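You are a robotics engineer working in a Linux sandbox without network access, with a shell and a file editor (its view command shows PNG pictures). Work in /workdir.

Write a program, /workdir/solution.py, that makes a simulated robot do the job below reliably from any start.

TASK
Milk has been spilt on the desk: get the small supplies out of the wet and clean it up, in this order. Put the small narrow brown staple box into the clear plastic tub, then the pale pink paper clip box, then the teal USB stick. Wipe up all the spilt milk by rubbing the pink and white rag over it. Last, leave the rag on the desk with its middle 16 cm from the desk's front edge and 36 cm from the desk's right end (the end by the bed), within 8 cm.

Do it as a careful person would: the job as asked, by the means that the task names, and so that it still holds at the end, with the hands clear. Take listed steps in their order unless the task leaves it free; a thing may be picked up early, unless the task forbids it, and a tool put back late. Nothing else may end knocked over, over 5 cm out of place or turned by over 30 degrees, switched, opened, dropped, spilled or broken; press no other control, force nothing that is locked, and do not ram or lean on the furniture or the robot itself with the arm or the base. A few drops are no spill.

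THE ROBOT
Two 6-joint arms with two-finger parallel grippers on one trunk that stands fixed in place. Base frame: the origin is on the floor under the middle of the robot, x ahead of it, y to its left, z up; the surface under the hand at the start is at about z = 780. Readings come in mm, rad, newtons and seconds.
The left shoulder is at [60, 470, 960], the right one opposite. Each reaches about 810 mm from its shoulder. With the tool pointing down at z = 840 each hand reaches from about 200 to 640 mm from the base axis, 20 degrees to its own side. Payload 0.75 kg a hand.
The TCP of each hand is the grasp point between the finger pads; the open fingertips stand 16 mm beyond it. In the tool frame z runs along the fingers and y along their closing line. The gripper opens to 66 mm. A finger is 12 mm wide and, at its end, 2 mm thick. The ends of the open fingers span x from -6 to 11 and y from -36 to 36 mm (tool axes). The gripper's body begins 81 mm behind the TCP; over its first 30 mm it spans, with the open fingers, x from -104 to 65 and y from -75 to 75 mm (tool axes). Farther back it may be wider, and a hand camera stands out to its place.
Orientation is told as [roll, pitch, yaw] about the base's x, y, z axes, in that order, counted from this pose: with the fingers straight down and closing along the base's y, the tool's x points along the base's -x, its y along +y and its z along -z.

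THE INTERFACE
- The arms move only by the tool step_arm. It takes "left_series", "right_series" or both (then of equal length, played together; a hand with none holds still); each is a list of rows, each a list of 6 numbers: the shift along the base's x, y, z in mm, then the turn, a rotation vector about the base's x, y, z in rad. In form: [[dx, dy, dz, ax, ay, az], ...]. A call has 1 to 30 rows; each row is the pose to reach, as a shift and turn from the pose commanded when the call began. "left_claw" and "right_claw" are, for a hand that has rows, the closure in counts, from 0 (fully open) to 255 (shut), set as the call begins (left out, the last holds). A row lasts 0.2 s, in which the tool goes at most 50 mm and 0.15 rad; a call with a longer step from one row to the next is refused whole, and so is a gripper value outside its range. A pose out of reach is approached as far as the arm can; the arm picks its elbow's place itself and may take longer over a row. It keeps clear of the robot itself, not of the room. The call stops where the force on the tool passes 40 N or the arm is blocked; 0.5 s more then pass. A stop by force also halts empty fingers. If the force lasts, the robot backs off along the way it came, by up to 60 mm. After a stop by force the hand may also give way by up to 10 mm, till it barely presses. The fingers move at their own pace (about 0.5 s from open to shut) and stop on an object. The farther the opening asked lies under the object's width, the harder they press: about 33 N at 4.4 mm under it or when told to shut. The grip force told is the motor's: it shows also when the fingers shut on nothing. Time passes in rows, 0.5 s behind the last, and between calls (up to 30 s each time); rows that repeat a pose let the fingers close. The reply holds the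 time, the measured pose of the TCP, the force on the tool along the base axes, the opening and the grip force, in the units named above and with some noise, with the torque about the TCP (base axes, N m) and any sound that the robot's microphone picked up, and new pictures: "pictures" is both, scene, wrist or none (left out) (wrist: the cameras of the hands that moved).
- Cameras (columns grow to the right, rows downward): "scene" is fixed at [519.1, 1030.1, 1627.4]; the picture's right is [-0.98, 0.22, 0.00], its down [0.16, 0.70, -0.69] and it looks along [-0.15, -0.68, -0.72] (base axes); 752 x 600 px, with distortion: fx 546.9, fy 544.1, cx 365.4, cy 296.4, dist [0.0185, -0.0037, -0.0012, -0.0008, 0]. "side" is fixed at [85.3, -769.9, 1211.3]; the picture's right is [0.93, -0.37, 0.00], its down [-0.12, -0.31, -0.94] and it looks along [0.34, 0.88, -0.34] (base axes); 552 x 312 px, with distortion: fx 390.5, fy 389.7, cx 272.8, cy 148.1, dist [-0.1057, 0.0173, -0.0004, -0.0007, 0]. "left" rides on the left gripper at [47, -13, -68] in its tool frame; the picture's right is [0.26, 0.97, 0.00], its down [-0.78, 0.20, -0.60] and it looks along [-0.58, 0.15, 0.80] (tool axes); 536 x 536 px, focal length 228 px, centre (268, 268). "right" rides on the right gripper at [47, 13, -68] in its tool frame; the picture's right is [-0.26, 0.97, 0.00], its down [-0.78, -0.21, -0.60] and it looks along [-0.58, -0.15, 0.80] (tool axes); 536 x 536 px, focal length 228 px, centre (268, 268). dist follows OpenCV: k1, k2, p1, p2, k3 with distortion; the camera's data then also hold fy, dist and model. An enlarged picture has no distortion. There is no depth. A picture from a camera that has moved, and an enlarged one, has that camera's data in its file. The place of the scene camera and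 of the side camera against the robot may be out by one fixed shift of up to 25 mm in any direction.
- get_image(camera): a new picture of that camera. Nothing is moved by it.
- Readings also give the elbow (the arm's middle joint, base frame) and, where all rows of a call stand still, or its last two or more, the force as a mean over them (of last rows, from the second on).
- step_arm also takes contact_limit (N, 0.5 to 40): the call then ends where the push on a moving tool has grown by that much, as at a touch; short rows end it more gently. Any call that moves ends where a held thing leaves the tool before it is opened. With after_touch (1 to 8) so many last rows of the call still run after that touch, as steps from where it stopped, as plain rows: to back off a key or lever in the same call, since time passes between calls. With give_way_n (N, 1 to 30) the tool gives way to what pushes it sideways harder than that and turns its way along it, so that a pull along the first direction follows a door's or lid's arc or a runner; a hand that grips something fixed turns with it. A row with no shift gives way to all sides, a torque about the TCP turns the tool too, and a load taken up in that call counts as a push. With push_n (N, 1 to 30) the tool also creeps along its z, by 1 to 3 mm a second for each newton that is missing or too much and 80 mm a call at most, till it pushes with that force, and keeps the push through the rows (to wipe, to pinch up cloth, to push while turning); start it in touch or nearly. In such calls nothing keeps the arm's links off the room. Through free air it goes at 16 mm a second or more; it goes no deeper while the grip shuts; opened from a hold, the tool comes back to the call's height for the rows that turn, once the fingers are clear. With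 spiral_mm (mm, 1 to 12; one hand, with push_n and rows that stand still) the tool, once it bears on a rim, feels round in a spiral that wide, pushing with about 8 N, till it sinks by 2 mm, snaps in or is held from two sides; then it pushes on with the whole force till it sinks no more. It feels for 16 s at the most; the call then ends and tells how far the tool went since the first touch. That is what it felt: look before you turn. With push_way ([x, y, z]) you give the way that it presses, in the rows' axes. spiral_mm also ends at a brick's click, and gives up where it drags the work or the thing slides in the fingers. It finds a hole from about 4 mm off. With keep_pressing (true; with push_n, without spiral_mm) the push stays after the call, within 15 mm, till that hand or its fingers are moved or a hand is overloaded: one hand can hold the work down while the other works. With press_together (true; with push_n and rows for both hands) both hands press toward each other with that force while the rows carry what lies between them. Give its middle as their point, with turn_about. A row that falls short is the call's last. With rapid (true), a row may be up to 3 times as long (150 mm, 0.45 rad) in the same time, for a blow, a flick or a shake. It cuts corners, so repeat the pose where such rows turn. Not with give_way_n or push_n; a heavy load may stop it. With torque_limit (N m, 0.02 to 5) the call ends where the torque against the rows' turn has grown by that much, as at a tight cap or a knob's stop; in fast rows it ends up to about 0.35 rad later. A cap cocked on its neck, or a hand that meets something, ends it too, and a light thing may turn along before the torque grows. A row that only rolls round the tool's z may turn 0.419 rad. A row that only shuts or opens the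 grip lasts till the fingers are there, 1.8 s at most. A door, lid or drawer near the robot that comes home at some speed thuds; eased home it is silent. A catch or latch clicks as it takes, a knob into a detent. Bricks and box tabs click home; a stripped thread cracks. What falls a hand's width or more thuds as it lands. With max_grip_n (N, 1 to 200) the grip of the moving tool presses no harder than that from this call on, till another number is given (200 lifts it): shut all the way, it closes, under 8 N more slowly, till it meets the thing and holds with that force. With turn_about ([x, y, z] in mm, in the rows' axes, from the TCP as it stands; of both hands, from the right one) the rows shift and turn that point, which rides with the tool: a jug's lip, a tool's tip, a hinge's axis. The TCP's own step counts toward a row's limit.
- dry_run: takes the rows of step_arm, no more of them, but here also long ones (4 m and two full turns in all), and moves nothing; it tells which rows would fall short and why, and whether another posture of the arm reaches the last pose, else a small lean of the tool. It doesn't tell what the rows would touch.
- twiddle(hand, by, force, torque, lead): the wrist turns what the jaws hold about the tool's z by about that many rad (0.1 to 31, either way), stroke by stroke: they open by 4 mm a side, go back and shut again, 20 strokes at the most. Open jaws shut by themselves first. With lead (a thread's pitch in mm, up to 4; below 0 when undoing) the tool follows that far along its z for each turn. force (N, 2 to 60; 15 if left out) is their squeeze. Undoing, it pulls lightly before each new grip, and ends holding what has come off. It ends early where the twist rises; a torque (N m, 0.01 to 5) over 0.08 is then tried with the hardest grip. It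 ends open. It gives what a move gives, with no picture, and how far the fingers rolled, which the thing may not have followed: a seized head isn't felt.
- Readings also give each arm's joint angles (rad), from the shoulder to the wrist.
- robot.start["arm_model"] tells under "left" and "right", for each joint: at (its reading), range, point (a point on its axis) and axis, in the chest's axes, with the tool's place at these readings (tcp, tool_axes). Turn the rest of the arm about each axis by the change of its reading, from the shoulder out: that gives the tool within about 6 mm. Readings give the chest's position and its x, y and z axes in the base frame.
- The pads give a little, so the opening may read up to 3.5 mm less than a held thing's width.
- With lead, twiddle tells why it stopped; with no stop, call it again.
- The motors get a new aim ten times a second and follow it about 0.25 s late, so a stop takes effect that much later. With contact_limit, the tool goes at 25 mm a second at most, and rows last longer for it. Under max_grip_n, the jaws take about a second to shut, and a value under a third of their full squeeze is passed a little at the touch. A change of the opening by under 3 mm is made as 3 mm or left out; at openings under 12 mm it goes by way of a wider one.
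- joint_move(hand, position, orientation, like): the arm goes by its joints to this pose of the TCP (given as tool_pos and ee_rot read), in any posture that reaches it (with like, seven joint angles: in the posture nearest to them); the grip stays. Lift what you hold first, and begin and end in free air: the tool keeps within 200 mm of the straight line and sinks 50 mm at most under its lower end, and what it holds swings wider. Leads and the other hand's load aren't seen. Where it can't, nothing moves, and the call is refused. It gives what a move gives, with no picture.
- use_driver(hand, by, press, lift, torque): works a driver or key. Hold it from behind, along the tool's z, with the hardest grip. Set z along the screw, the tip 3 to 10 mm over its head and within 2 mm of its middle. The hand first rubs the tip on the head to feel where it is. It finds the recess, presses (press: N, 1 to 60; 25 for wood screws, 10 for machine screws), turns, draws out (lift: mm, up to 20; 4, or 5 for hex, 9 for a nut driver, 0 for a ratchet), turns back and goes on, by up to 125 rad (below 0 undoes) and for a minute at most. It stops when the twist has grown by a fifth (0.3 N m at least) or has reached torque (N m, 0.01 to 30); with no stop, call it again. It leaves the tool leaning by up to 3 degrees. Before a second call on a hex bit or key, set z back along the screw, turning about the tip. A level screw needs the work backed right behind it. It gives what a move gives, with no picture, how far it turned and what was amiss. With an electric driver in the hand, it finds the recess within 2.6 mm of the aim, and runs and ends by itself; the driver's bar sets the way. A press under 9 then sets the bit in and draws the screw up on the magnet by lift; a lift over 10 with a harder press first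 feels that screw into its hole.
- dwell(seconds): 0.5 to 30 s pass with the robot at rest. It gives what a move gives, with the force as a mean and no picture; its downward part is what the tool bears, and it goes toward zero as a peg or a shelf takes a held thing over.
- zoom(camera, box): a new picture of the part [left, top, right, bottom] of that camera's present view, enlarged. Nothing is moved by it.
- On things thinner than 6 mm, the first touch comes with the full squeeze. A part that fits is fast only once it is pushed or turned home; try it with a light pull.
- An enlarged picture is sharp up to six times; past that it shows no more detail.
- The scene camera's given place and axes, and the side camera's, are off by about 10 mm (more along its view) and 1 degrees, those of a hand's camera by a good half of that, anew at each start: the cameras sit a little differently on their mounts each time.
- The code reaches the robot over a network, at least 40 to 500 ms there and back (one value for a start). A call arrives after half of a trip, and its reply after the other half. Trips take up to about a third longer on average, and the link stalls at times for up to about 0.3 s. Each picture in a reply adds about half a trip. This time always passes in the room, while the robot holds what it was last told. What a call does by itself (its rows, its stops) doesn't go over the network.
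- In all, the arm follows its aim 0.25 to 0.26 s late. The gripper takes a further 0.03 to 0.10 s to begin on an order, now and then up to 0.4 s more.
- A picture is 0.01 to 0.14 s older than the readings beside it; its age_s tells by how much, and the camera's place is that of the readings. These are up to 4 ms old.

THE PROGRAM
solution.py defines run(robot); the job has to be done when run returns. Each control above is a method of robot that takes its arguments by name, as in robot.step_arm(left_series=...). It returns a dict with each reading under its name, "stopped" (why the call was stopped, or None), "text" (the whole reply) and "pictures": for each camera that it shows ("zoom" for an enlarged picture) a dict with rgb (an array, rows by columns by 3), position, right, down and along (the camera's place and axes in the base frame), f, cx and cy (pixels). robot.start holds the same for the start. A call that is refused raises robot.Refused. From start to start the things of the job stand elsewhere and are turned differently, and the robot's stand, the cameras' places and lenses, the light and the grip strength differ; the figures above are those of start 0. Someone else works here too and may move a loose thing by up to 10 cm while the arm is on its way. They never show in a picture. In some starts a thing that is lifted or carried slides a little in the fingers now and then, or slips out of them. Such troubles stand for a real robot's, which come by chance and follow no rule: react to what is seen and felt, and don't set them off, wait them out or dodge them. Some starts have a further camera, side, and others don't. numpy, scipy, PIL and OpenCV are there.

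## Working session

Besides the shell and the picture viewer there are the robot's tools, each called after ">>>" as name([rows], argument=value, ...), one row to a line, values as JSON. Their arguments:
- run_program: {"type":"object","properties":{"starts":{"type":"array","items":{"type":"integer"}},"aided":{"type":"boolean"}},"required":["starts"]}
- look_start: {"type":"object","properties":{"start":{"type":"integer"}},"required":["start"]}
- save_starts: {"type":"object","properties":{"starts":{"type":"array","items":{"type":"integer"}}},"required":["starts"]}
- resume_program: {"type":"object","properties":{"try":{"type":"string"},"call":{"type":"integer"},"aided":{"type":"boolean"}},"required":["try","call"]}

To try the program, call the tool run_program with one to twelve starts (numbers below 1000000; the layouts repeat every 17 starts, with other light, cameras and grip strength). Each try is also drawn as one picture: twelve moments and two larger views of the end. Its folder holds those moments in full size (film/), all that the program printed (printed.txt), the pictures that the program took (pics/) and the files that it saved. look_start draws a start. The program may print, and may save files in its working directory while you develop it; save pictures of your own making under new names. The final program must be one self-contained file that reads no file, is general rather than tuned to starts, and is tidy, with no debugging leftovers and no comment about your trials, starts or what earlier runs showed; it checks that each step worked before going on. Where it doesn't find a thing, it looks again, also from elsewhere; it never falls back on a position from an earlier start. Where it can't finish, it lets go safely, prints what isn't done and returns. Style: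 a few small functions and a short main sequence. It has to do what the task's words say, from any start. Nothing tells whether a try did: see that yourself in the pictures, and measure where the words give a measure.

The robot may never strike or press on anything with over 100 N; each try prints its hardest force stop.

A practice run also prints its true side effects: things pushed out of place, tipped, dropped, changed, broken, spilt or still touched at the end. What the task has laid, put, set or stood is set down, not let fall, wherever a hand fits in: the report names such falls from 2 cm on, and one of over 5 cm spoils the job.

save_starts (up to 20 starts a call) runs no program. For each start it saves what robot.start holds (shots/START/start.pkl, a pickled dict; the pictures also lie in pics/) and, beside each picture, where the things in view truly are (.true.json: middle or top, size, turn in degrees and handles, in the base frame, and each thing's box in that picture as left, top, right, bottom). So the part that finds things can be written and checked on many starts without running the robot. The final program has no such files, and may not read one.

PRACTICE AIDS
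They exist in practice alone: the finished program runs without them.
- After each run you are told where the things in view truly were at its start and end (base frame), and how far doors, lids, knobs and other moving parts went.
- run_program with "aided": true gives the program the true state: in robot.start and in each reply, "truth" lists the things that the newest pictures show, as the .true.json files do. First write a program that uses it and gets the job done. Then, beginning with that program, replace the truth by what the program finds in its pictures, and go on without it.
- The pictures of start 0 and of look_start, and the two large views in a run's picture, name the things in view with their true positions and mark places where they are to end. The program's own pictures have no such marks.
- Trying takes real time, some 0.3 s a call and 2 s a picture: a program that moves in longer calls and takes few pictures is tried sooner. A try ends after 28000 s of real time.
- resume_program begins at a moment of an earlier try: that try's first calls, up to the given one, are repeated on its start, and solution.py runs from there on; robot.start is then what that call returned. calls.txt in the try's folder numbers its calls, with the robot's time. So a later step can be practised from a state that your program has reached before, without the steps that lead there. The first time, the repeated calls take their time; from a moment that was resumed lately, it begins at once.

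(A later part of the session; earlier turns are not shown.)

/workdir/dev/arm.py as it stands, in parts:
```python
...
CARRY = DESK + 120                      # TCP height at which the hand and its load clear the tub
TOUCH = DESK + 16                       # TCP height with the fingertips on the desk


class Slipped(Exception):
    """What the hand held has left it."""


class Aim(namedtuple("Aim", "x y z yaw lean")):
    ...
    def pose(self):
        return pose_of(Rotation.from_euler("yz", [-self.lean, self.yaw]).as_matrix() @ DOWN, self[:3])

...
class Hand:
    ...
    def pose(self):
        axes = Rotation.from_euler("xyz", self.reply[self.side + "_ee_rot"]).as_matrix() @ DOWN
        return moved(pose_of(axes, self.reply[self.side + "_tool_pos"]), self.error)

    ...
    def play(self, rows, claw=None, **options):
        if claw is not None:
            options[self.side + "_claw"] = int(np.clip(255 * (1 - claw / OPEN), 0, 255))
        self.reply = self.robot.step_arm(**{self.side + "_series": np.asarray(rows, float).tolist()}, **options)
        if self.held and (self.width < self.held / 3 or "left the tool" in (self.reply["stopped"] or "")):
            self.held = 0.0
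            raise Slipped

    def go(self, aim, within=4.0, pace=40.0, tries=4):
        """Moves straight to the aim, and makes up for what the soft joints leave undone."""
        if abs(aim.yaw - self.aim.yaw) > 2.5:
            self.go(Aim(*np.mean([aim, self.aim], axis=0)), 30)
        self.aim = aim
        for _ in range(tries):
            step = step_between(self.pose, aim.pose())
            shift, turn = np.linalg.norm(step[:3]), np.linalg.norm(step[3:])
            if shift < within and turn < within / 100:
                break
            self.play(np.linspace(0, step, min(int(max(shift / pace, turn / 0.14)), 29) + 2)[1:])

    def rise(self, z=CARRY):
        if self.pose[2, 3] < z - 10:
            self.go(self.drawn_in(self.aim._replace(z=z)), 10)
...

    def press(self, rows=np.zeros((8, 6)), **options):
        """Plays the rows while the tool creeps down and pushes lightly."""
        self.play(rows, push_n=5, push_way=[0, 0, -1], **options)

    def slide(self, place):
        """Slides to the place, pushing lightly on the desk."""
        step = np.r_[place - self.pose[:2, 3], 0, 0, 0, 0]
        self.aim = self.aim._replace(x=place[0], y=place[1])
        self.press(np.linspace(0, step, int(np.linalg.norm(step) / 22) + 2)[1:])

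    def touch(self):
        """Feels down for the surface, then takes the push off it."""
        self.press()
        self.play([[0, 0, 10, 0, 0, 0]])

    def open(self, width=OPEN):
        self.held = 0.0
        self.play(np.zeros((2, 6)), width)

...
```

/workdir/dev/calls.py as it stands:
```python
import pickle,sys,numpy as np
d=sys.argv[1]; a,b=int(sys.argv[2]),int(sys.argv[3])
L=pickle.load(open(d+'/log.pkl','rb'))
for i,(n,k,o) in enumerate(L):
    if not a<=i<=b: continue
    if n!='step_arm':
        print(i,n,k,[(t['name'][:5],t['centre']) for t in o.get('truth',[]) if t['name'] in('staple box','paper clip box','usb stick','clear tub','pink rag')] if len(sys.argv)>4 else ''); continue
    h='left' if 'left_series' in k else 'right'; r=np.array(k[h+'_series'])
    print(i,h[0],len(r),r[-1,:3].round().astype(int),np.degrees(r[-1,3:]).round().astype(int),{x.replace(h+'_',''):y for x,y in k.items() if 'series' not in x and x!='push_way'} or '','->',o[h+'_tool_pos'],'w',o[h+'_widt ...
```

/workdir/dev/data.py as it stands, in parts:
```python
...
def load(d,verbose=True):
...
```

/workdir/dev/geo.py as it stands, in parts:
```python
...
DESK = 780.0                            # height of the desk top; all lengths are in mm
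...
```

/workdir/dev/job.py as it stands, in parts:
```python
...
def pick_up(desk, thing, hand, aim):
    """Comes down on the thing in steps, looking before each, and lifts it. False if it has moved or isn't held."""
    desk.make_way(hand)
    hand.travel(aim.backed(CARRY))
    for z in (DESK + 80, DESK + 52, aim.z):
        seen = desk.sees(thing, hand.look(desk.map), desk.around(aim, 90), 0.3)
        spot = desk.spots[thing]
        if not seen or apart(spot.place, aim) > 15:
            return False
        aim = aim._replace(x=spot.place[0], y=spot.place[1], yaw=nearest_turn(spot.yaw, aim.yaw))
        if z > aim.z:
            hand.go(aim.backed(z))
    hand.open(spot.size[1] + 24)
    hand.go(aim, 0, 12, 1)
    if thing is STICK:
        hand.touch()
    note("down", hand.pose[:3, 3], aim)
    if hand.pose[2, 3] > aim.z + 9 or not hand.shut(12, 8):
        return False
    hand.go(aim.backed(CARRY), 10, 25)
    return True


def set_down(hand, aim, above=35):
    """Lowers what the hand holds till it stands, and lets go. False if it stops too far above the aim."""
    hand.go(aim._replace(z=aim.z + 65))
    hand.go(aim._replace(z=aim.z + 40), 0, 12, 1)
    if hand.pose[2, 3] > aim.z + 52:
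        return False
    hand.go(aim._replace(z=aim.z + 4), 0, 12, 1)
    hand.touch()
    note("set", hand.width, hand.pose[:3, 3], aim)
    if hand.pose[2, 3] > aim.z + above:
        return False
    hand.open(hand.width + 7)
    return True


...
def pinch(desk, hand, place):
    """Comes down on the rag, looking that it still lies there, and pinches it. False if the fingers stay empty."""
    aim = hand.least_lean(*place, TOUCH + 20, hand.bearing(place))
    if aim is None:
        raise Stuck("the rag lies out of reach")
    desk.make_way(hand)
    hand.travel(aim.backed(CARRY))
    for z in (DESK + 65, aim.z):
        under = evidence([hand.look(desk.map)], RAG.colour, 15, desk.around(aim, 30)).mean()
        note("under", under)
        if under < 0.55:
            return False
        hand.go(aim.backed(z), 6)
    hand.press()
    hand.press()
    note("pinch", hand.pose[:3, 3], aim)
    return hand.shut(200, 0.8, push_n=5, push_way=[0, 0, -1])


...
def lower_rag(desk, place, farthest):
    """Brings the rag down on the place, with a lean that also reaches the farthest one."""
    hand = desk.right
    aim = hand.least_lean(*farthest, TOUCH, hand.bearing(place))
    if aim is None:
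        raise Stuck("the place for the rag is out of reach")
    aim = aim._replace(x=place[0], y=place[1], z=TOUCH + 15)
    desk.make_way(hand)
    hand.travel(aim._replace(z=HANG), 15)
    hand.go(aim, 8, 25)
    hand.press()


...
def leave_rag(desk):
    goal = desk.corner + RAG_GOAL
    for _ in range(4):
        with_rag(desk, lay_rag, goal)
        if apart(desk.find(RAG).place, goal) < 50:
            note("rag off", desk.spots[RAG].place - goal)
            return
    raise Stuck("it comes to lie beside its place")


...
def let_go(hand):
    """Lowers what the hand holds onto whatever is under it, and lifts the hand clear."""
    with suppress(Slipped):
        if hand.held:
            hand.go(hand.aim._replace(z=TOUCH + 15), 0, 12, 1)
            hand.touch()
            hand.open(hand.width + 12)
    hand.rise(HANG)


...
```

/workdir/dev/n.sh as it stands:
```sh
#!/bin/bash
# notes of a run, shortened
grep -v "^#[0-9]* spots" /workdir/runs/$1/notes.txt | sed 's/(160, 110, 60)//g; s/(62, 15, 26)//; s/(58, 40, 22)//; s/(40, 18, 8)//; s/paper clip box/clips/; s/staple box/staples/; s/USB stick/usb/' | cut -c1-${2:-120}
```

>>> run_program(starts=[213,215,216,217,219,220], aided=true)

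```text
start 213: the program ran to its end; ended at 274 s after 172 calls; force stops 0; side effects: none; picture: runs/017_start213/film.png
truly, at the start (base frame, mm): staple box middle [409.0, 92.0, 793.0], turned 161.0 degrees; clear tub middle [349.0, 266.0, 810.0], turned 165.0 degrees; paper clip box middle [310.0, 95.0, 791.0], turned -143.0 degrees; usb stick middle [275.0, -1.0, 784.0], turned -90.0 degrees; pink rag middle [569.0, -267.0, 788.0], its own corners [[487.0, -201.0, 781.0], [535.0, -323.0, 781.0], [646.0, -342.0, 785.0], [647.0, -190.0, 781.0]], 46% lying open; front desk strip top [355.0, 285.0, 780.0], turned -90.0 degrees; near power lead middle [586.0, 304.0, 786.0]; crumpled plastic bag middle [596.0, 288.0, 784.0], its own corners [[509.0, 391.0, 787.0], [519.0, 202.0, 780.0], [680.0, 184.0, 781.0], [678.0, 384.0, 780.0]], 80% lying open; near lead plug middle [609.0, 283.0, 800.0], turned 35.0 degrees; video lead middle [657.0, 104.0, 784.0]; top paper sheet middle [689.0, 65.0, 806.0], its own corners [[574.0, 151.0, 794.0], [594.0, -44.0, 796.0], [804.0, -22.0, 817.0], [783.0, 173.0, 815.0]], 100% lying open; bottom paper sheet middle [688.0, 63.0, 805.0], its own corners [[576.0, 154.0, 794.0], [589.0, -42.0, 795.0], [800.0, -28.0, 816.0], [786.0, 168.0, 815.0]], 100% lying open; middle paper sheet middle [690.0, 65.0, 806.0], its own corners [[572.0, 148.0, 794.0], [598.0, -46.0, 797.0], [808.0, -17.0, 817.0], [781.0, 177.0, 815.0]], 100% lying open
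truly, at the end (base frame, mm): staple box middle [335.0, 237.0, 797.0], turned 166.0 degrees; clear tub middle [348.0, 274.0, 810.0], turned 165.0 degrees; paper clip box middle [345.0, 270.0, 795.0], turned -106.0 degrees; usb stick middle [368.0, 313.0, 788.0], turned -124.0 degrees; pink rag middle [389.0, -21.0, 793.0], its own corners [[379.0, -3.0, 781.0], [371.0, -83.0, 783.0], [433.0, -43.0, 781.0], [407.0, 30.0, 783.0]], 25% lying open; front desk strip top [355.0, 285.0, 780.0], turned -90.0 degrees; lower blue folder cover middle [674.0, -12.0, 796.0], turned to -0.0 degrees (shut 0.0, open 178.0); lower blue folder middle [673.0, -13.0, 794.0], turned -86.0 degrees; near power lead middle [586.0, 304.0, 786.0]; upper blue folder cover middle [689.0, -5.0, 801.0], turned to -0.0 degrees (shut 0.0, open 178.0); upper blue folder middle [688.0, -6.0, 799.0], turned -86.0 degrees; bottom paper sheet middle [688.0, 63.0, 805.0], its own corners [[576.0, 154.0, 794.0], [589.0, -42.0, 795.0], [800.0, -28.0, 816.0], [786.0, 168.0, 815.0]], 100% lying open; top paper sheet middle [689.0, 65.0, 806.0], its own corners [[574.0, 151.0, 794.0], [594.0, -44.0, 796.0], [804.0, -22.0, 817.0], [783.0, 173.0, 815.0]], 100% lying open; middle paper sheet middle [690.0, 65.0, 806.0], its own corners [[572.0, 148.0, 794.0], [598.0, -46.0, 797.0], [808.0, -17.0, 817.0], [781.0, 177.0, 815.0]], 100% lying open; crumpled plastic bag middle [596.0, 288.0, 784.0], its own corners [[509.0, 391.0, 787.0], [519.0, 202.0, 780.0], [680.0, 184.0, 781.0], [678.0, 384.0, 780.0]], 80% lying open; video lead middle [657.0, 104.0, 784.0]
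truly, parts that move: socket one switch turns from -11 (shut) to 11 (open) degrees: -11 at the start, -11 to -11 on the way, -11 at the end; lower blue folder cover turns from 0 (shut) to 178 (open) degrees: -0 at the start, -0 to -0 on the way, -0 at the end; upper blue folder cover turns from 0 (shut) to 178 (open) degrees: -0 at the start, -0 to -0 on the way, -0 at the end; yellow folder cover turns from 0 (shut) to 178 (open) degrees: -0 at the start, -0 to -0 on the way, -0 at the end; right ctrl key slides from 0 (shut) to 3 (open) mm: -0 at the start, -0 to -0 on the way, -0 at the end; left key slides from 0 (shut) to 3 (open) mm: -0 at the start, -0 to -0 on the way, -0 at the end; number pad dot key slides from 0 (shut) to 3 (open) mm: -0 at the start, -0 to -0 on the way, -0 at the end; number pad zero key slides from 0 (shut) to 3 (open) mm: -0 at the start, -0 to -0 on the way, -0 at the end

start 215: the program ran to its end; ended at 315 s after 217 calls; force stops 0; side effects: none; picture: runs/017_start215/film.png
truly, at the start (base frame, mm): staple box middle [466.0, 18.0, 793.0], turned -125.0 degrees; clear tub middle [443.0, 341.0, 810.0], turned -90.0 degrees; paper clip box middle [295.0, 108.0, 791.0], turned 114.0 degrees; usb stick middle [325.0, -1.0, 784.0], turned -90.0 degrees; pink rag middle [619.0, -267.0, 788.0], its own corners [[537.0, -201.0, 781.0], [585.0, -323.0, 781.0], [696.0, -342.0, 785.0], [697.0, -190.0, 781.0]], 46% lying open; front desk strip top [405.0, 285.0, 780.0], turned -90.0 degrees; near power lead middle [636.0, 304.0, 786.0]; crumpled plastic bag middle [646.0, 288.0, 784.0], its own corners [[559.0, 391.0, 787.0], [569.0, 202.0, 780.0], [730.0, 184.0, 781.0], [728.0, 384.0, 780.0]], 80%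 lying open; near lead plug middle [659.0, 283.0, 800.0], turned 35.0 degrees
truly, at the end (base frame, mm): staple box middle [381.0, 344.0, 797.0], turned -85.0 degrees; clear tub middle [438.0, 340.0, 810.0], turned -91.0 degrees; paper clip box middle [416.0, 345.0, 795.0], turned -1.0 degrees; usb stick middle [460.0, 331.0, 788.0], turned 168.0 degrees; pink rag middle [426.0, -24.0, 791.0], its own corners [[411.0, -15.0, 783.0], [390.0, -64.0, 781.0], [467.0, -58.0, 781.0], [433.0, 14.0, 781.0]], 23% lying open; front desk strip top [405.0, 285.0, 780.0], turned -90.0 degrees; lower blue folder cover middle [724.0, -12.0, 796.0], turned to -0.0 degrees (shut 0.0, open 178.0); lower blue folder middle [723.0, -13.0, 794.0], turned -86.0 degrees
truly, parts that move: lower blue folder cover turns from 0 (shut) to 178 (open) degrees: -0 at the start, -0 to -0 on the way, -0 at the end; upper blue folder cover turns from 0 (shut) to 178 (open) degrees: -0 at the start, -0 to -0 on the way, -0 at the end; yellow folder cover turns from 0 (shut) to 178 (open) degrees: -0 at the start, -0 to -0 on the way, -0 at the end; right ctrl key slides from 0 (shut) to 3 (open) mm: -0 at the start, -0 to -0 on the way, -0 at the end; number pad dot key slides from 0 (shut) to 3 (open) mm: -0 at the start, -0 to -0 on the way, -0 at the end; number pad zero key slides from 0 (shut) to 3 (open) mm: -0 at the start, -0 to -0 on the way, -0 at the end; number pad enter key slides from 0 (shut) to 3 (open) mm: -0 at the start, -0 to -0 on the way, -0 at the end; right key slides from 0 (shut) to 3 (open) mm: -0 at the start, -0 to -0 on the way, -0 at the end

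start 216: the program ran to its end; ended at 65 s after 43 calls; force stops 0; side effects: none; picture: runs/017_start216/film.png
truly, at the start (base frame, mm): staple box middle [431.0, -60.0, 793.0], turned -177.0 degrees; clear tub middle [325.0, 196.0, 810.0], turned -28.0 degrees; paper clip box middle [382.0, 58.0, 791.0], turned -77.0 degrees; usb stick middle [275.0, -1.0, 784.0], turned -90.0 degrees; pink rag middle [569.0, -267.0, 788.0], its own corners [[487.0, -201.0, 781.0], [535.0, -323.0, 781.0], [646.0, -342.0, 785.0], [647.0, -190.0, 781.0]], 46% lying open; front desk strip top [355.0, 285.0, 780.0], turned -90.0 degrees; lower blue folder cover middle [674.0, -12.0, 796.0], turned to -0.0 degrees (shut 0.0, open 178.0); lower blue folder middle [673.0, -13.0, 794.0], turned -86.0 degrees; left key middle [735.0, -198.0, 796.0], slid to -0.0 (shut 0.0, open 3.0); down key middle [735.0, -217.0, 796.0], slid to -0.0 (shut 0.0, open 3.0); right ctrl key middle [735.0, -169.0, 796.0], slid to -0.0 (shut 0.0, open 3.0); right key middle [735.0, -236.0, 796.0], slid to -0.0 (shut 0.0, open 3.0); upper blue folder cover middle [689.0, -5.0, 801.0], turned to -0.0 degrees (shut 0.0, open 178.0); upper blue folder middle [688.0, -6.0, 799.0], turned -86.0 degrees; number pad zero key middle [735.0, -269.0, 796.0], slid to -0.0 (shut 0.0, open 3.0); keyboard cord middle [738.0, -130.0, 789.0]
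truly, at the end (base frame, mm): staple box middle [291.0, 78.0, 793.0], turned -110.0 degrees; clear tub middle [325.0, 196.0, 810.0], turned -28.0 degrees; paper clip box middle [382.0, 58.0, 791.0], turned -77.0 degrees; usb stick middle [275.0, -1.0, 784.0], turned -90.0 degrees; pink rag middle [569.0, -267.0, 788.0], its own corners [[487.0, -201.0, 781.0], [535.0, -323.0, 781.0], [646.0, -342.0, 785.0], [647.0, -190.0, 781.0]], 46% lying open; front desk strip top [355.0, 285.0, 780.0], turned -90.0 degrees; video lead middle [657.0, 104.0, 784.0]; near power lead middle [586.0, 304.0, 786.0]; crumpled plastic bag middle [596.0, 288.0, 784.0], its own corners [[509.0, 391.0, 787.0], [519.0, 202.0, 780.0], [680.0, 184.0, 781.0], [678.0, 384.0, 780.0]], 80% lying open; near lead plug middle [609.0, 283.0, 800.0], turned 35.0 degrees; bottom paper sheet middle [688.0, 63.0, 805.0], its own corners [[576.0, 154.0, 794.0], [589.0, -42.0, 795.0], [800.0, -28.0, 816.0], [786.0, 168.0, 815.0]], 100% lying open; top paper sheet middle [689.0, 65.0, 806.0], its own corners [[574.0, 151.0, 794.0], [594.0, -44.0, 796.0], [804.0, -22.0, 817.0], [783.0, 173.0, 815.0]], 100% lying open; lower blue folder cover middle [674.0, -12.0, 796.0], turned to -0.0 degrees (shut 0.0, open 178.0); lower blue folder middle [673.0, -13.0, 794.0], turned -86.0 degrees; middle paper sheet middle [690.0, 65.0, 806.0], its own corners [[572.0, 148.0, 794.0], [598.0, -46.0, 797.0], [808.0, -17.0, 817.0], [781.0, 177.0, 815.0]], 100% lying open; upper blue folder cover middle [689.0, -5.0, 801.0], turned to -0.0 degrees (shut 0.0, open 178.0)
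truly, parts that move: lower blue folder cover turns from 0 (shut) to 178 (open) degrees: -0 at the start, -0 to -0 on the way, -0 at the end; left key slides from 0 (shut) to 3 (open) mm: -0 at the start, -0 to -0 on the way, -0 at the end; down key slides from 0 (shut) to 3 (open) mm: -0 at the start, -0 to -0 on the way, -0 at the end; right ctrl key slides from 0 (shut) to 3 (open) mm: -0 at the start, -0 to -0 on the way, -0 at the end; right key slides from 0 (shut) to 3 (open) mm: -0 at the start, -0 to -0 on the way, -0 at the end; upper blue folder cover turns from 0 (shut) to 178 (open) degrees: -0 at the start, -0 to -0 on the way, -0 at the end; number pad zero key slides from 0 (shut) to 3 (open) mm: -0 at the start, -0 to -0 on the way, -0 at the end; yellow folder cover turns from 0 (shut) to 178 (open) degrees: -0 at the start, -0 to -0 on the way, -0 at the end
Could not put the staple box into the tub: there is no room to set it down. Not done: put the staple box into the tub; put the paper clip box into the tub; put the USB stick into the tub; wipe up the milk; leave the rag in its place

start 217: the program ran to its end; ended at 306 s after 201 calls; force stops 0; side effects: none; picture: runs/017_start217/film.png
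truly, at the start (base frame, mm): staple box middle [442.0, -91.0, 793.0], turned 117.0 degrees; clear tub middle [376.0, 297.0, 810.0], turned -63.0 degrees; paper clip box middle [244.0, 47.0, 791.0], turned -140.0 degrees; usb stick middle [275.0, -51.0, 784.0], turned -90.0 degrees; pink rag middle [569.0, -317.0, 788.0], its own corners [[487.0, -251.0, 781.0], [535.0, -373.0, 781.0], [646.0, -392.0, 785.0], [647.0, -240.0, 781.0]], 46% lying open; front desk strip top [355.0, 235.0, 780.0], turned -90.0 degrees; near power lead middle [586.0, 254.0, 786.0]; crumpled plastic bag middle [596.0, 238.0, 784.0], its own corners [[509.0, 341.0, 787.0], [519.0, 152.0, 780.0], [680.0, 134.0, 781.0], [678.0, 334.0, 780.0]], 80% lying open; near lead plug middle [609.0, 233.0, 800.0], turned 35.0 degrees; lower blue folder cover middle [674.0, -62.0, 796.0], turned to -0.0 degrees (shut 0.0, open 178.0); lower blue folder middle [673.0, -63.0, 794.0], turned -86.0 degrees; video lead middle [657.0, 54.0, 784.0]; upper blue folder cover middle [689.0, -55.0, 801.0], turned to -0.0 degrees (shut 0.0, open 178.0); upper blue folder middle [688.0, -56.0, 799.0], turned -86.0 degrees; top paper sheet middle [689.0, 15.0, 806.0], its own corners [[574.0, 101.0, 794.0], [594.0, -94.0, 796.0], [804.0, -72.0, 817.0], [783.0, 123.0, 815.0]], 100% lying open; bottom paper sheet middle [688.0, 13.0, 805.0], its own corners [[576.0, 104.0, 794.0], [589.0, -92.0, 795.0], [800.0, -78.0, 816.0], [786.0, 118.0, 815.0]], 100% lying open
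truly, at the end (base frame, mm): staple box middle [329.0, 277.0, 797.0], turned 117.0 degrees; clear tub middle [375.0, 296.0, 810.0], turned -63.0 degrees; paper clip box middle [361.0, 290.0, 795.0], turned -152.0 degrees; usb stick middle [405.0, 307.0, 788.0], turned -163.0 degrees; pink rag middle [383.0, -70.0, 792.0], its own corners [[353.0, -77.0, 781.0], [358.0, -106.0, 782.0], [404.0, -77.0, 781.0], [383.0, -20.0, 781.0]], 23% lying open; front desk strip top [355.0, 235.0, 780.0], turned -90.0 degrees; lower blue folder cover middle [674.0, -62.0, 796.0], turned to -0.0 degrees (shut 0.0, open 178.0); lower blue folder middle [673.0, -63.0, 794.0], turned -86.0 degrees; upper blue folder cover middle [689.0, -55.0, 801.0], turned to -0.0 degrees (shut 0.0, open 178.0); upper blue folder middle [688.0, -56.0, 799.0], turned -86.0 degrees; bottom paper sheet middle [688.0, 13.0, 805.0], its own corners [[576.0, 104.0, 794.0], [589.0, -92.0, 795.0], [800.0, -78.0, 816.0], [786.0, 118.0, 815.0]], 100% lying open; top paper sheet middle [689.0, 15.0, 806.0], its own corners [[574.0, 101.0, 794.0], [594.0, -94.0, 796.0], [804.0, -72.0, 817.0], [783.0, 123.0, 815.0]], 100% lying open; middle paper sheet middle [690.0, 15.0, 806.0], its own corners [[572.0, 98.0, 794.0], [598.0, -96.0, 797.0], [808.0, -67.0, 817.0], [781.0, 127.0, 815.0]], 100% lying open; video lead middle [657.0, 54.0, 784.0]; near power lead middle [586.0, 254.0, 786.0]; yellow folder cover middle [721.0, -53.0, 807.0], turned to -0.0 degrees (shut 0.0, open 178.0)
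truly, parts that move: lower blue folder cover turns from 0 (shut) to 178 (open) degrees: -0 at the start, -0 to -0 on the way, -0 at the end; upper blue folder cover turns from 0 (shut) to 178 (open) degrees: -0 at the start, -0 to -0 on the way, -0 at the end; yellow folder cover turns from 0 (shut) to 178 (open) degrees: -0 at the start, -0 to -0 on the way, -0 at the end; number pad zero key slides from 0 (shut) to 3 (open) mm: -0 at the start, -0 to -0 on the way, -0 at the end; number pad dot key slides from 0 (shut) to 3 (open) mm: -0 at the start, -0 to -0 on the way, -0 at the end; right key slides from 0 (shut) to 3 (open) mm: -0 at the start, -0 to -0 on the way, -0 at the end; down key slides from 0 (shut) to 3 (open) mm: -0 at the start, -0 to -0 on the way, -0 at the end; number pad enter key slides from 0 (shut) to 3 (open) mm: -0 at the start, -0 to -0 on the way, -0 at the end

start 219: the program ran to its end; ended at 298 s after 174 calls; force stops 0; side effects: none; picture: runs/017_start219/film.png
truly, at the start (base frame, mm): staple box middle [431.0, 40.0, 793.0], turned -20.0 degrees; clear tub middle [301.0, 358.0, 810.0], turned -94.0 degrees; paper clip box middle [347.0, 73.0, 791.0], turned -133.0 degrees; usb stick middle [275.0, 49.0, 784.0], turned -90.0 degrees; pink rag middle [569.0, -217.0, 788.0], its own corners [[487.0, -151.0, 781.0], [535.0, -273.0, 781.0], [646.0, -292.0, 785.0], [647.0, -140.0, 781.0]], 46% lying open; front desk strip top [355.0, 335.0, 780.0], turned -90.0 degrees; near power lead middle [586.0, 354.0, 786.0]; crumpled plastic bag middle [596.0, 338.0, 784.0], its own corners [[509.0, 441.0, 787.0], [519.0, 252.0, 780.0], [680.0, 234.0, 781.0], [678.0, 434.0, 780.0]], 80% lying open; near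 lead plug middle [609.0, 333.0, 800.0], turned 35.0 degrees; video lead middle [657.0, 154.0, 784.0]; top paper sheet middle [689.0, 115.0, 806.0], its own corners [[574.0, 201.0, 794.0], [594.0, 6.0, 796.0], [804.0, 28.0, 817.0], [783.0, 223.0, 815.0]], 100% lying open; bottom paper sheet middle [688.0, 113.0, 805.0], its own corners [[576.0, 204.0, 794.0], [589.0, 8.0, 795.0], [800.0, 22.0, 816.0], [786.0, 218.0, 815.0]], 100% lying open; middle paper sheet middle [690.0, 115.0, 806.0], its own corners [[572.0, 198.0, 794.0], [598.0, 4.0, 797.0], [808.0, 33.0, 817.0], [781.0, 227.0, 815.0]], 100% lying open; near video lead plug middle [687.0, 281.0, 788.0], turned 172.0 degrees; near lead connector middle [654.0, 368.0, 789.0], turned -174.0 degrees; lower blue folder cover middle [674.0, 38.0, 796.0], turned to -0.0 degrees (shut 0.0, open 178.0)
truly, at the end (base frame, mm): staple box middle [246.0, 368.0, 797.0], turned -91.0 degrees; clear tub middle [298.0, 360.0, 810.0], turned -93.0 degrees; paper clip box middle [278.0, 365.0, 795.0], turned 175.0 degrees; usb stick middle [321.0, 350.0, 788.0], turned 166.0 degrees; pink rag middle [396.0, 18.0, 793.0], its own corners [[411.0, 44.0, 781.0], [386.0, -12.0, 781.0], [432.0, -2.0, 781.0], [364.0, 75.0, 782.0]], 21% lying open; front desk strip top [355.0, 335.0, 780.0], turned -90.0 degrees; lower blue folder cover middle [674.0, 38.0, 796.0], turned to -0.0 degrees (shut 0.0, open 178.0); lower blue folder middle [673.0, 37.0, 794.0], turned -86.0 degrees; video lead middle [657.0, 154.0, 784.0]; bottom paper sheet middle [688.0, 113.0, 805.0], its own corners [[576.0, 204.0, 794.0], [589.0, 8.0, 795.0], [800.0, 22.0, 816.0], [786.0, 218.0, 815.0]], 100% lying open; top paper sheet middle [689.0, 115.0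, 806.0], its own corners [[574.0, 201.0, 794.0], [594.0, 6.0, 796.0], [804.0, 28.0, 817.0], [783.0, 223.0, 815.0]], 100% lying open; middle paper sheet middle [690.0, 115.0, 806.0], its own corners [[572.0, 198.0, 794.0], [598.0, 4.0, 797.0], [808.0, 33.0, 817.0], [781.0, 227.0, 815.0]], 100% lying open; upper blue folder cover middle [689.0, 45.0, 801.0], turned to -0.0 degrees (shut 0.0, open 178.0); upper blue folder middle [688.0, 44.0, 799.0], turned -86.0 degrees; yellow folder cover middle [721.0, 47.0, 807.0], turned to -0.0 degrees (shut 0.0, open 178.0); yellow folder middle [720.0, 47.0, 805.0], turned -84.0 degrees
truly, parts that move: lower blue folder cover turns from 0 (shut) to 178 (open) degrees: -0 at the start, -0 to -0 on the way, -0 at the end; upper blue folder cover turns from 0 (shut) to 178 (open) degrees: -0 at the start, -0 to -0 on the way, -0 at the end; down key slides from 0 (shut) to 3 (open) mm: -0 at the start, -0 to -0 on the way, -0 at the end; right key slides from 0 (shut) to 3 (open) mm: -0 at the start, -0 to -0 on the way, -0 at the end; number pad zero key slides from 0 (shut) to 3 (open) mm: -0 at the start, -0 to -0 on the way, -0 at the end; number pad dot key slides from 0 (shut) to 3 (open) mm: -0 at the start, -0 to -0 on the way, -0 at the end; left key slides from 0 (shut) to 3 (open) mm: -0 at the start, -0 to -0 on the way, -0 at the end; number pad enter key slides from 0 (shut) to 3 (open) mm: -0 at the start, -0 to -0 on the way, -0 at the end

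start 220: the program ran to its end; ended at 343 s after 206 calls; force stops 0; side effects: none; picture: runs/017_start220/film.png
truly, at the start (base frame, mm): staple box middle [456.0, -22.0, 793.0], turned 74.0 degrees; clear tub middle [306.0, 330.0, 810.0], turned -102.0 degrees; paper clip box middle [255.0, 164.0, 791.0], turned -10.0 degrees; usb stick middle [275.0, -1.0, 784.0], turned -90.0 degrees; pink rag middle [569.0, -267.0, 788.0], its own corners [[487.0, -201.0, 781.0], [535.0, -323.0, 781.0], [646.0, -342.0, 785.0], [647.0, -190.0, 781.0]], 46% lying open; front desk strip top [355.0, 285.0, 780.0], turned -90.0 degrees; near power lead middle [586.0, 304.0, 786.0]; crumpled plastic bag middle [596.0, 288.0, 784.0], its own corners [[509.0, 391.0, 787.0], [519.0, 202.0, 780.0], [680.0, 184.0, 781.0], [678.0, 384.0, 780.0]], 80% lying open; near lead plug middle [609.0, 283.0, 800.0], turned 35.0 degrees; video lead middle [657.0, 104.0, 784.0]; bottom paper sheet middle [688.0, 63.0, 805.0], its own corners [[576.0, 154.0, 794.0], [589.0, -42.0, 795.0], [800.0, -28.0, 816.0], [786.0, 168.0, 815.0]], 100% lying open; top paper sheet middle [689.0, 65.0, 806.0], its own corners [[574.0, 151.0, 794.0], [594.0, -44.0, 796.0], [804.0, -22.0, 817.0], [783.0, 173.0, 815.0]], 100% lying open; middle paper sheet middle [690.0, 65.0, 806.0], its own corners [[572.0, 148.0, 794.0], [598.0, -46.0, 797.0], [808.0, -17.0, 817.0], [781.0, 177.0, 815.0]], 100% lying open; lower blue folder cover middle [674.0, -12.0, 796.0], turned to -0.0 degrees (shut 0.0, open 178.0); lower blue folder middle [673.0, -13.0, 794.0], turned -86.0 degrees; near video lead plug middle [687.0, 231.0, 788.0], turned 172.0 degrees
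truly, at the end (base frame, mm): staple box middle [339.0, 321.0, 797.0], turned 77.0 degrees; clear tub middle [300.0, 330.0, 810.0], turned -103.0 degrees; paper clip box middle [301.0, 328.0, 795.0], turned -14.0 degrees; usb stick middle [255.0, 328.0, 788.0], turned -70.0 degrees; pink rag middle [377.0, -18.0, 791.0], its own corners [[394.0, -12.0, 781.0], [358.0, -82.0, 781.0], [410.0, -8.0, 784.0], [349.0, 22.0, 781.0]], 24% lying open; front desk strip top [355.0, 285.0, 780.0], turned -90.0 degrees; near power lead middle [586.0, 304.0, 786.0]; crumpled plastic bag middle [596.0, 288.0, 784.0], its own corners [[509.0, 391.0, 787.0], [519.0, 202.0, 780.0], [680.0, 184.0, 781.0], [678.0, 384.0, 780.0]], 80% lying open; lower blue folder cover middle [674.0, -12.0, 796.0], turned to -0.0 degrees (shut 0.0, open 178.0); lower blue folder middle [673.0, -13.0, 794.0], turned -86.0 degrees; near lead plug middle [609.0, 283.0, 800.0], turned 35.0 degrees; upper blue folder cover middle [689.0, -5.0, 801.0], turned to -0.0 degrees (shut 0.0, open 178.0); upper blue folder middle [688.0, -6.0, 799.0], turned -86.0 degrees; bottom paper sheet middle [688.0, 63.0, 805.0], its own corners [[576.0, 154.0, 794.0], [589.0, -42.0, 795.0], [800.0, -28.0, 816.0], [786.0, 168.0, 815.0]], 100% lying open; top paper sheet middle [689.0, 65.0, 806.0], its own corners [[574.0, 151.0, 794.0], [594.0, -44.0, 796.0], [804.0, -22.0, 817.0], [783.0, 173.0, 815.0]], 100% lying open; middle paper sheet middle [690.0, 65.0, 806.0], its own corners [[572.0, 148.0, 794.0], [598.0, -46.0, 797.0], [808.0, -17.0, 817.0], [781.0, 177.0, 815.0]], 100% lying open
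truly, parts that move: lower blue folder cover turns from 0 (shut) to 178 (open) degrees: -0 at the start, -0 to -0 on the way, -0 at the end; socket one switch turns from -11 (shut) to 11 (open) degrees: -11 at the start, -11 to -11 on the way, -11 at the end; upper blue folder cover turns from 0 (shut) to 178 (open) degrees: -0 at the start, -0 to -0 on the way, -0 at the end; yellow folder cover turns from 0 (shut) to 178 (open) degrees: -0 at the start, -0 to -0 on the way, -0 at the end; left key slides from 0 (shut) to 3 (open) mm: -0 at the start, -0 to -0 on the way, -0 at the end; number pad dot key slides from 0 (shut) to 3 (open) mm: -0 at the start, -0 to -0 on the way, -0 at the end; number pad zero key slides from 0 (shut) to 3 (open) mm: -0 at the start, -0 to -0 on the way, -0 at the end; number pad enter key slides from 0 (shut) to 3 (open) mm: -0 at the start, -0 to -0 on the way, -0 at the end
```

```bash
cd /workdir; dev/n.sh 017_start216; python3 dev/calls.py runs/017_start216 26 43 | cut -c1-130; for r in 213 215 217 219 220; do echo == $r; dev/n.sh 017_start$r | grep -E "set|milk|rag off|SLIP|STOP|MISS" | tr '\n' ';' | sed 's/milk left False/m/g; s/ A([^)]*)//g'; echo; done
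```

```text
#19 sees staples S([428.0 -58.0] 184.0  0.67)
#22 sees staples S([428.0 -58.0] 183.0  0.67)
#25 sees staples S([429.0 -59.0] 183.0  0.62)
#27 down [427.1 -62.0 804.4] A(429.0 -59.0 805.0 3.0 20.0)
26 r 2 [0 0 0] [0 0 0] {'claw': 104} -> [417.3, -46.8, 834.0] w 39.1 0.1 F [-4 -6  4] 42.5  
27 r 3 [  8   0 -26] [0 0 0]  -> [423.8, -49.5, 807.0] w 39.1 0.2 F [ -8 -12   4] 43.7  
28 r 4 [0 0 0] [0 0 0] {'max_grip_n': 12, 'claw': 255} -> [425.5, -48.7, 807.1] w 14.2 9.6 F [-10 -15   4] 46.9  
29 r 5 [-34   0  95] [0 0 0]  -> [391.2, -48.6, 881.3] w 14.2 10.4 F [10 14 -6] 48.6  
30 r 1 [ 0  0 21] [ 1 -1  0]  -> [389.5, -48.6, 900.7] w 14.2 9.7 F [ 6  8 -8] 49.5  
31 r 9 [-108  138    2] [ 1  0 65]  -> [284.1, 88.9, 922.2] w 14.2 9.6 F [ -9 -20  -2] 52.0  
32 r 1 [ -2   1 -20] [-6 -2  0]  -> [281.7, 91.4, 903.2] w 14.2 10.1 F [ -8 -22  -2] 52.8  
33 r 1 [  0  -2 -33] [ 0 -1 -1]  -> [283.6, 91.9, 875.8] w 14.2 9.9 F [1 2 5] 53.6  
34 r 1 [-2 -2 -5] [0 0 0]  -> [280.1, 88.2, 861.5] w 14.2 10.0 F [4 9 3] 54.5  
35 r 1 [2 1 9] [1 0 0]  -> [279.6, 86.7, 860.4] w 14.2 9.8 F [ -2 -10  -5] 55.3  
36 r 1 [ 2  3 10] [1 0 0]  -> [281.8, 89.0, 867.5] w 14.2 10.2 F [-2 -9 -7] 56.1  
37 r 2 [  0   1 -22] [1 0 0]  -> [281.5, 92.1, 857.7] w 14.2 9.2 F [3 9 3] 57.2  
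38 r 4 [  0  -3 -44] [-1  1  0]  -> [282.3, 90.4, 823.9] w 14.2 9.6 F [0 3 5] 58.6  
39 r 8 [0 0 0] [0 0 0] {'push_n': 5} -> [283.2, 91.9, 809.0] w 14.2 9.8 F [ -6 -16  11] 60.9  
40 r 1 [ 0  0 10] [0 0 0]  -> [282.6, 90.5, 808.9] w 14.2 10.0 F [ -4 -10   3] 61.8  
41 r 2 [0 0 0] [0 0 0] {'claw': 153} -> [283.1, 89.9, 808.5] w 26.3 0.1 F [0 0 3] 62.8  
42 r 4 [ -1   0 149] [-1  1  0]  -> [281.1, 85.5, 928.3] w 26.3 0.1 F [ 1  1 -7] 64.2  
43 r 1 [ 1  4 29] [ 2 -2  0]  -> [282.1, 93.5, 957.2] w 26.3 0.2 F [ 2  3 -7] 65.2  
== 213
#36 set 14.3 [339.2 226.3 808.0];#63 set 39.5 [350.2 267.6 806.1];#91 set 17.5 [361.4 308.6 800.6];#125 m 0;#144 m 4068;#162 m 0;#172 rag off [2.7 -2.7];
== 215
#36 set 14.2 [406.0 55.5 805.1];#65 set 14.2 [394.2 337.3 807.2];#93 set 39.4 [424.5 336.9 807.3];#133 set 17.5 [461.5 335.7 799.2];#169 m 0;#189 m 5127;#206 m 75;#217 rag off [-2.3 -6.4];
== 217
#36 set 14.3 [399.2 68.5 798.8];#64 set 14.3 [334.1 274.9 810.9];#90 set 39.5 [366.8 290.8 807.6];#121 set 17.4 [402.1 308.6 801.5];#156 m 0;#174 m 5987;#192 m 0;#201 rag off [-2.9 -2.5];
== 219
#37 set 14.2 [256.5 365.4 810.5];#63 set 39.4 [296.6 362.2 809.5];#92 set 17.4 [330.3 357.5 799.2];#126 m 0;#145 m 4848;#163 m 0;#174 rag off [11.1 -15.5];
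== 220
#38 set 14.3 [408.6 58.8 811.2];#70 set 14.3 [343.5 324.5 814.6];#96 set 39.4 [300.2 332.7 809.4];#124 set 17.4 [257.6 343.0 804.9];#159 m 0;#178 m 3199;#196 m 0;#206 rag off [-4.1 -3.6];
```

View /workdir/runs/017_start216/film.png

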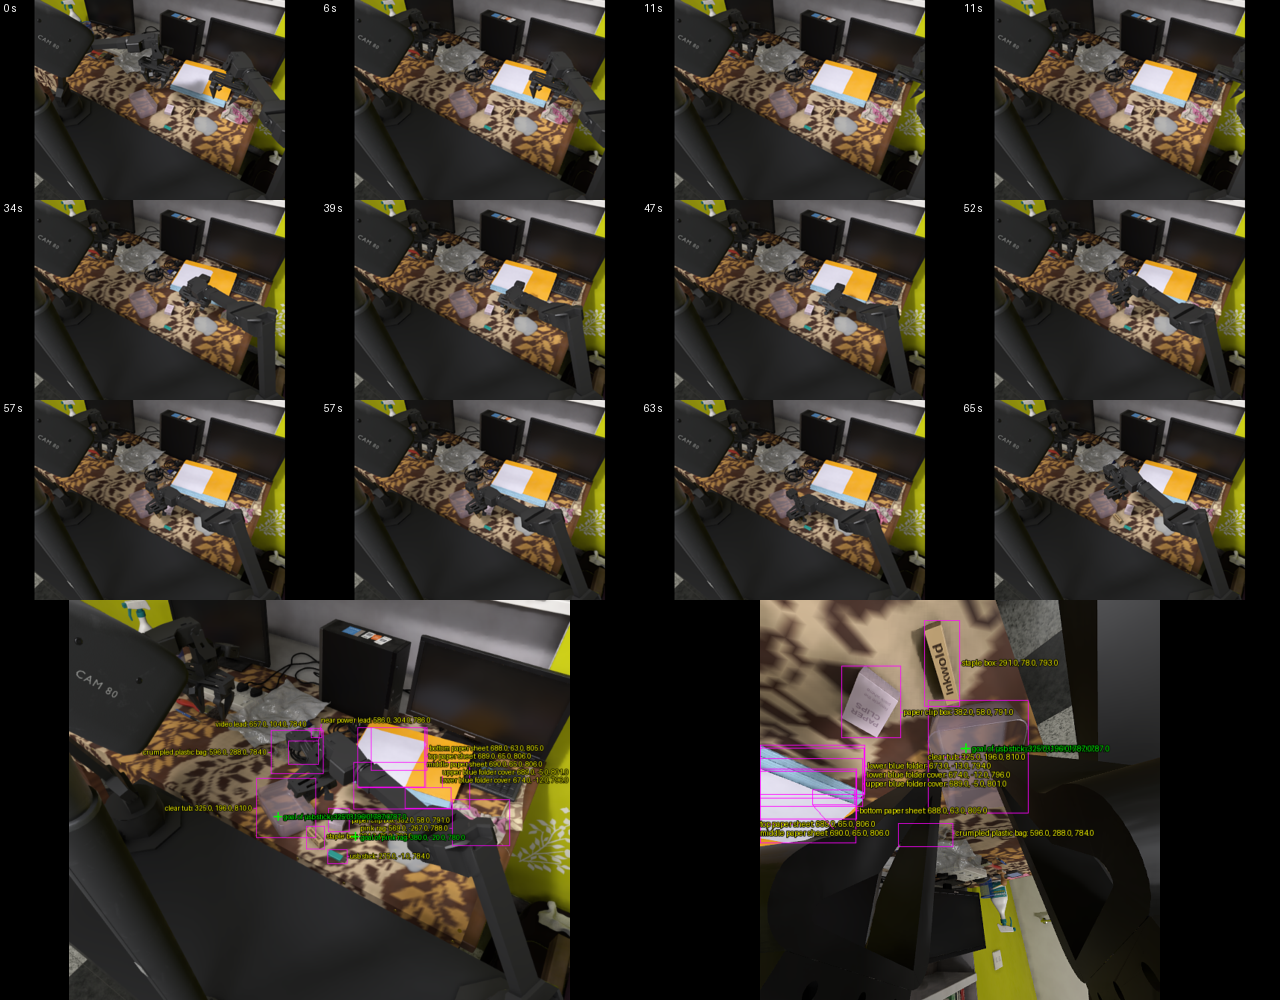

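```bash
cd /workdir; python3 dev/calls.py runs/017_start220 34 39 | cut -c1-110; python3 dev/calls.py runs/017_start220 66 72 | cut -c1-110;  python3 - <<'E'
import pickle,glob,numpy as np
R=[]
for f in sorted(glob.glob('/workdir/runs/01[5-7]*/log.pkl')):
    L=pickle.load(open(f,'rb')); out=[]
    for i,(n,k,o) in enumerate(L):
        h='left' if 'left_series' in k else 'right'
        if n=='step_arm' and 'push_n' in k and len(k[h+'_series'])==8 and not np.any(k[h+'_series']):
            p=next(x[2] for x in L[i-1::-1] if x[0]=='step_arm')
            out.append('%s%.0f/%.0f'%(h[0],p[h+'_tool_pos'][2]-o[h+'_tool_pos'][2],o[h+'_force'][2]))
    print(f[14:-8],' '.join(out))
print(L[[i for i,x in enumerate(L) if 'push_n' in x[1]][0]][2]['text'][:420])
E
```

```text
34 r 1 [ 1 -3 -7] [-1  0  0]  -> [406.6, 57.3, 869.4] w 14.3 9.3 F [-1 -1  3] 58.0  
35 r 3 [  1   0 -24] [0 0 0]  -> [408.1, 57.9, 844.9] w 14.3 9.9 F [2 5 6] 59.3  
36 r 3 [ -1  -1 -36] [0 0 0]  -> [408.9, 58.3, 813.2] w 14.6 10.4 F [2 3 8] 60.7  
37 r 8 [0 0 0] [0 0 0] {'push_n': 5} -> [409.2, 58.4, 813.0] w 14.3 10.0 F [ 1  1 10] 63.0  
38 r 1 [ 0  0 10] [0 0 0]  -> [409.1, 58.1, 813.1] w 14.3 10.0 F [2 4 3] 64.0  
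39 r 2 [0 0 0] [0 0 0] {'claw': 172} -> [409.5, 58.5, 813.5] w 21.4 0.2 F [ 9 14  1] 65.7  
66 l 1 [  0  -7 -31] [-1 -1  1]  -> [346.8, 318.9, 870.4] w 14.3 9.8 F [ 3 -1  7] 104.9  
67 l 3 [  0  -2 -27] [0 0 0]  -> [347.4, 316.1, 843.2] w 14.3 9.4 F [ 4 -1  6] 106.3  
68 l 3 [ -1   1 -36] [0 0 0]  -> [347.9, 315.8, 812.4] w 14.6 11.1 F [ 2  0 20] 107.6  
69 l 8 [0 0 0] [0 0 0] {'push_n': 5} -> [347.9, 316.0, 811.7] w 14.3 9.9 F [ 3 -2 11] 110.0  
70 l 1 [ 0  0 10] [0 0 0]  -> [342.7, 318.4, 811.8] w 14.3 9.6 F [ 6 -4 -5] 110.9  
71 l 2 [0 0 0] [0 0 0] {'claw': 172} -> [342.1, 319.2, 812.0] w 21.4 0.0 F [ 4 -2 -5] 112.3  
72 l 3 [ 4 -2 85] [-1 -1  0]  -> [344.8, 317.5, 891.6] w 21.4 0.0 F [ -3   1 -10] 113.6  
015_start1 r8/11 l3/12 l3/8 l6/10 l10/13 r21/11 r0/8 r7/10 r16/9 r17/14 r18/11
015_start14 l3/9 l2/10 l5/12 l6/10 l10/15 r17/9 r0/10 r7/10 r4/10 r9/12 r12/11
015_start3 l2/10 l2/10 l6/10 l9/10 r20/11 r0/10 r9/12 r20/10 r20/15 r18/12
015_start5 r2/11 l2/10 l-1/15 l3/10 l8/9 r21/10 r0/9 r7/10 r12/10 r14/14 r6/9
016_start206 l2/8 l3/11 l7/9 l9/18 r19/13 r-0/8 r8/13 r18/9 r16/10 r18/10
016_start208 l1/14 l1/9 l4/8 l9/13 r21/7 r0/10 r10/11 r10/10 r18/12 r9/12 r16/10
016_start211 l0/10 l1/13 l5/8 l5/9 r18/9 r0/10 r9/10 r17/11 r17/14 r19/11
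016_start212 r6/9 l0/11 l2/7 l3/10 l21/14 r18/12 r0/10 r9/11 r6/9 r16/13 r10/14 r20/12
017_start213 l2/8 l4/8 l5/8 l9/11 r17/11 r0/10 r8/12 r16/12 r18/15 r15/9
017_start215 r2/11 l2/8 l2/9 l6/11 l11/13 r18/10 r0/10 r9/11 r13/9 r20/10 r13/11
017_start216 r15/11
017_start217 r8/11 l0/11 l3/9 l7/10 l8/10 r21/12 r0/11 r7/11 r16/11 r16/14 r16/12
017_start219 l1/10 l1/12 l7/10 l11/16 r20/12 r0/10 r9/11 r18/9 r16/13 r16/9
017_start220 r0/10 l1/11 l2/11 l5/8 l6/16 r18/14 r-0/10 r5/11 r13/11 r12/13 r10/11
time_s: 63.0
left_tool_pos: [299.1, 381.4, 1079.3]
left_ee_rot: [-0.004, -0.017, -0.002]
left_force: [1.4, -0.6, 0.5]
left_mean force: [2.12, -0.98, 0.17]
left_moment: [-0.07, 0.02, -0.02]
left_width: 66.0
left_finger_force: 0.2
left_joint angles: [0.356, -0.354, 0.0, 1.868, -0.002, 1.611, 0.354]
left_elbow: [15.0, 487.1, 1261.9]
right_tool_pos: [409.2, 58.4, 813.0]
right_ee_rot: [0.033, -0.375, 0.989]
right_force: [
```

```bash
cd /workdir/dev; cat > sub.py <<'E'
def sub(f,*pairs):
    f='/workdir/dev/'+f; s=open(f).read()
    for a,b in pairs:
        assert s.count(a)==1,(f,a,s.count(a))
        s=s.replace(a,b)
    open(f,'w').write(s)
E
python3 - <<'E'
from sub import sub
sub('arm.py',('''    def go(self, aim, within=4.0, pace=40.0, tries=4):
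        """Moves straight to the aim, and makes up for what the soft joints leave undone."""''',
'''    def go(self, aim, within=4.0, pace=40.0):
        """Moves straight to the aim, and makes up for what the soft joints leave undone unless it is held up."""'''),
("for _ in range(tries):","for _ in range(4):"),
('''29) + 2)[1:])
''','''29) + 2)[1:])
            if self.reply["stopped"] or self.reply[self.side + "_force"][2] > HELD_UP:
                break
'''),
('''TOUCH = DESK + 16                       # TCP height with the fingertips on the desk
''','''TOUCH = DESK + 16                       # TCP height with the fingertips on the desk
HELD_UP = 14.0                          # upward force, in newtons, that is more than the joints' friction
'''),
('''    def press(self, rows=np.zeros((8, 6)), **options):
        """Plays the rows while the tool creeps down and pushes lightly."""
        self.play(rows, push_n=5, push_way=[0, 0, -1], **options)

''',''),
('''        self.press(np.linspace(0, step, int(np.linalg.norm(step) / 22) + 2)[1:])

    def touch(self):
        """Feels down for the surface, then takes the push off it."""
        self.press()
''','''        self.play(np.linspace(0, step, int(np.linalg.norm(step) / 22) + 2)[1:], **PRESS)

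    def sink(self):
        """Creeps down till the tool bears lightly on something."""
        for _ in range(10):
            z = self.pose[2, 3]
            self.play(np.zeros((12, 6)), **PRESS)
            if z - self.pose[2, 3] < 12:
                break

    def touch(self):
        """Feels down for the surface, then takes the push off it."""
        self.sink()
'''),
('''

class Slipped''','''PRESS = {"push_n": 5, "push_way": [0, 0, -1]}


class Slipped'''))
sub('job.py',("hand.go(aim, 0, 12, 1)","hand.go(aim, 6, 12)"),
('''    hand.go(aim._replace(z=aim.z + 65))
    hand.go(aim._replace(z=aim.z + 40), 0, 12, 1)
    if hand.pose[2, 3] > aim.z + 52:
        return False
    hand.go(aim._replace(z=aim.z + 4), 0, 12, 1)
''','''    hand.go(aim._replace(z=aim.z + 68))
'''),
('''    hand.press()
    hand.press()
''','''    hand.sink()
'''),
("0.8, push_n=5, push_way=[0, 0, -1])","0.8, **PRESS)"),
('''    hand.go(aim, 8, 25)
    hand.press()''','''    hand.go(aim, 8, 25)
    hand.sink()'''),
('''            hand.go(hand.aim._replace(z=TOUCH + 15), 0, 12, 1)
''',''))
E
grep -n "press(\|PRESS" arm.py job.py; cd ..; python3 - <<'E'
import pickle,glob,numpy as np
for f in sorted(glob.glob('/workdir/runs/01[5-7]*/log.pkl')):
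    L=pickle.load(open(f,'rb')); z=[]
    for i,(n,k,o) in enumerate(L):
        h='left' if 'left_series' in k else 'right'
        if n=='step_arm' and 'push_n' not in k and o[h+'_tool_pos'][2]>835: z.append((round(o[h+'_force'][2]),i,int(o[h+'_tool_pos'][2])))
    print(f[14:-8],sorted(z)[-3:],end=' | ')
E
```

```text
arm.py:10:PRESS = {"push_n": 5, "push_way": [0, 0, -1]}
arm.py:112:        self.play(np.linspace(0, step, int(np.linalg.norm(step) / 22) + 2)[1:], **PRESS)
arm.py:118:            self.play(np.zeros((12, 6)), **PRESS)
job.py:258:    return hand.shut(200, 0.8, **PRESS)
job.py:347:    with suppress(Slipped):
015_start1 [(7, 115, 909), (7, 123, 844), (10, 210, 1087)] | 015_start14 [(7, 84, 880), (7, 112, 901), (7, 114, 872)] | 015_start3 [(7, 38, 847), (7, 64, 846), (7, 92, 844)] | 015_start5 [(7, 5, 1059), (7, 13, 1037), (10, 210, 1088)] | 016_start206 [(7, 93, 847), (8, 5, 1063), (10, 178, 1074)] | 016_start208 [(8, 13, 1037), (8, 28, 1061), (9, 225, 1085)] | 016_start211 [(7, 21, 859), (7, 44, 980), (8, 13, 1036)] | 016_start212 [(6, 128, 850), (7, 1, 1064), (9, 233, 1082)] | 017_start213 [(7, 13, 1036), (7, 45, 864), (11, 171, 1076)] | 017_start215 [(7, 5, 1065), (8, 13, 1038), (12, 216, 1087)] | 017_start216 [(6, 15, 1084), (6, 20, 868), (8, 1, 1062)] | 017_start217 [(7, 13, 1038), (7, 31, 913), (7, 58, 880)] | 017_start219 [(8, 9, 1065), (8, 13, 1039), (8, 34, 847)] | 017_start220 [(8, 120, 867), (8, 121, 844), (12, 205, 1091)] | 
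```

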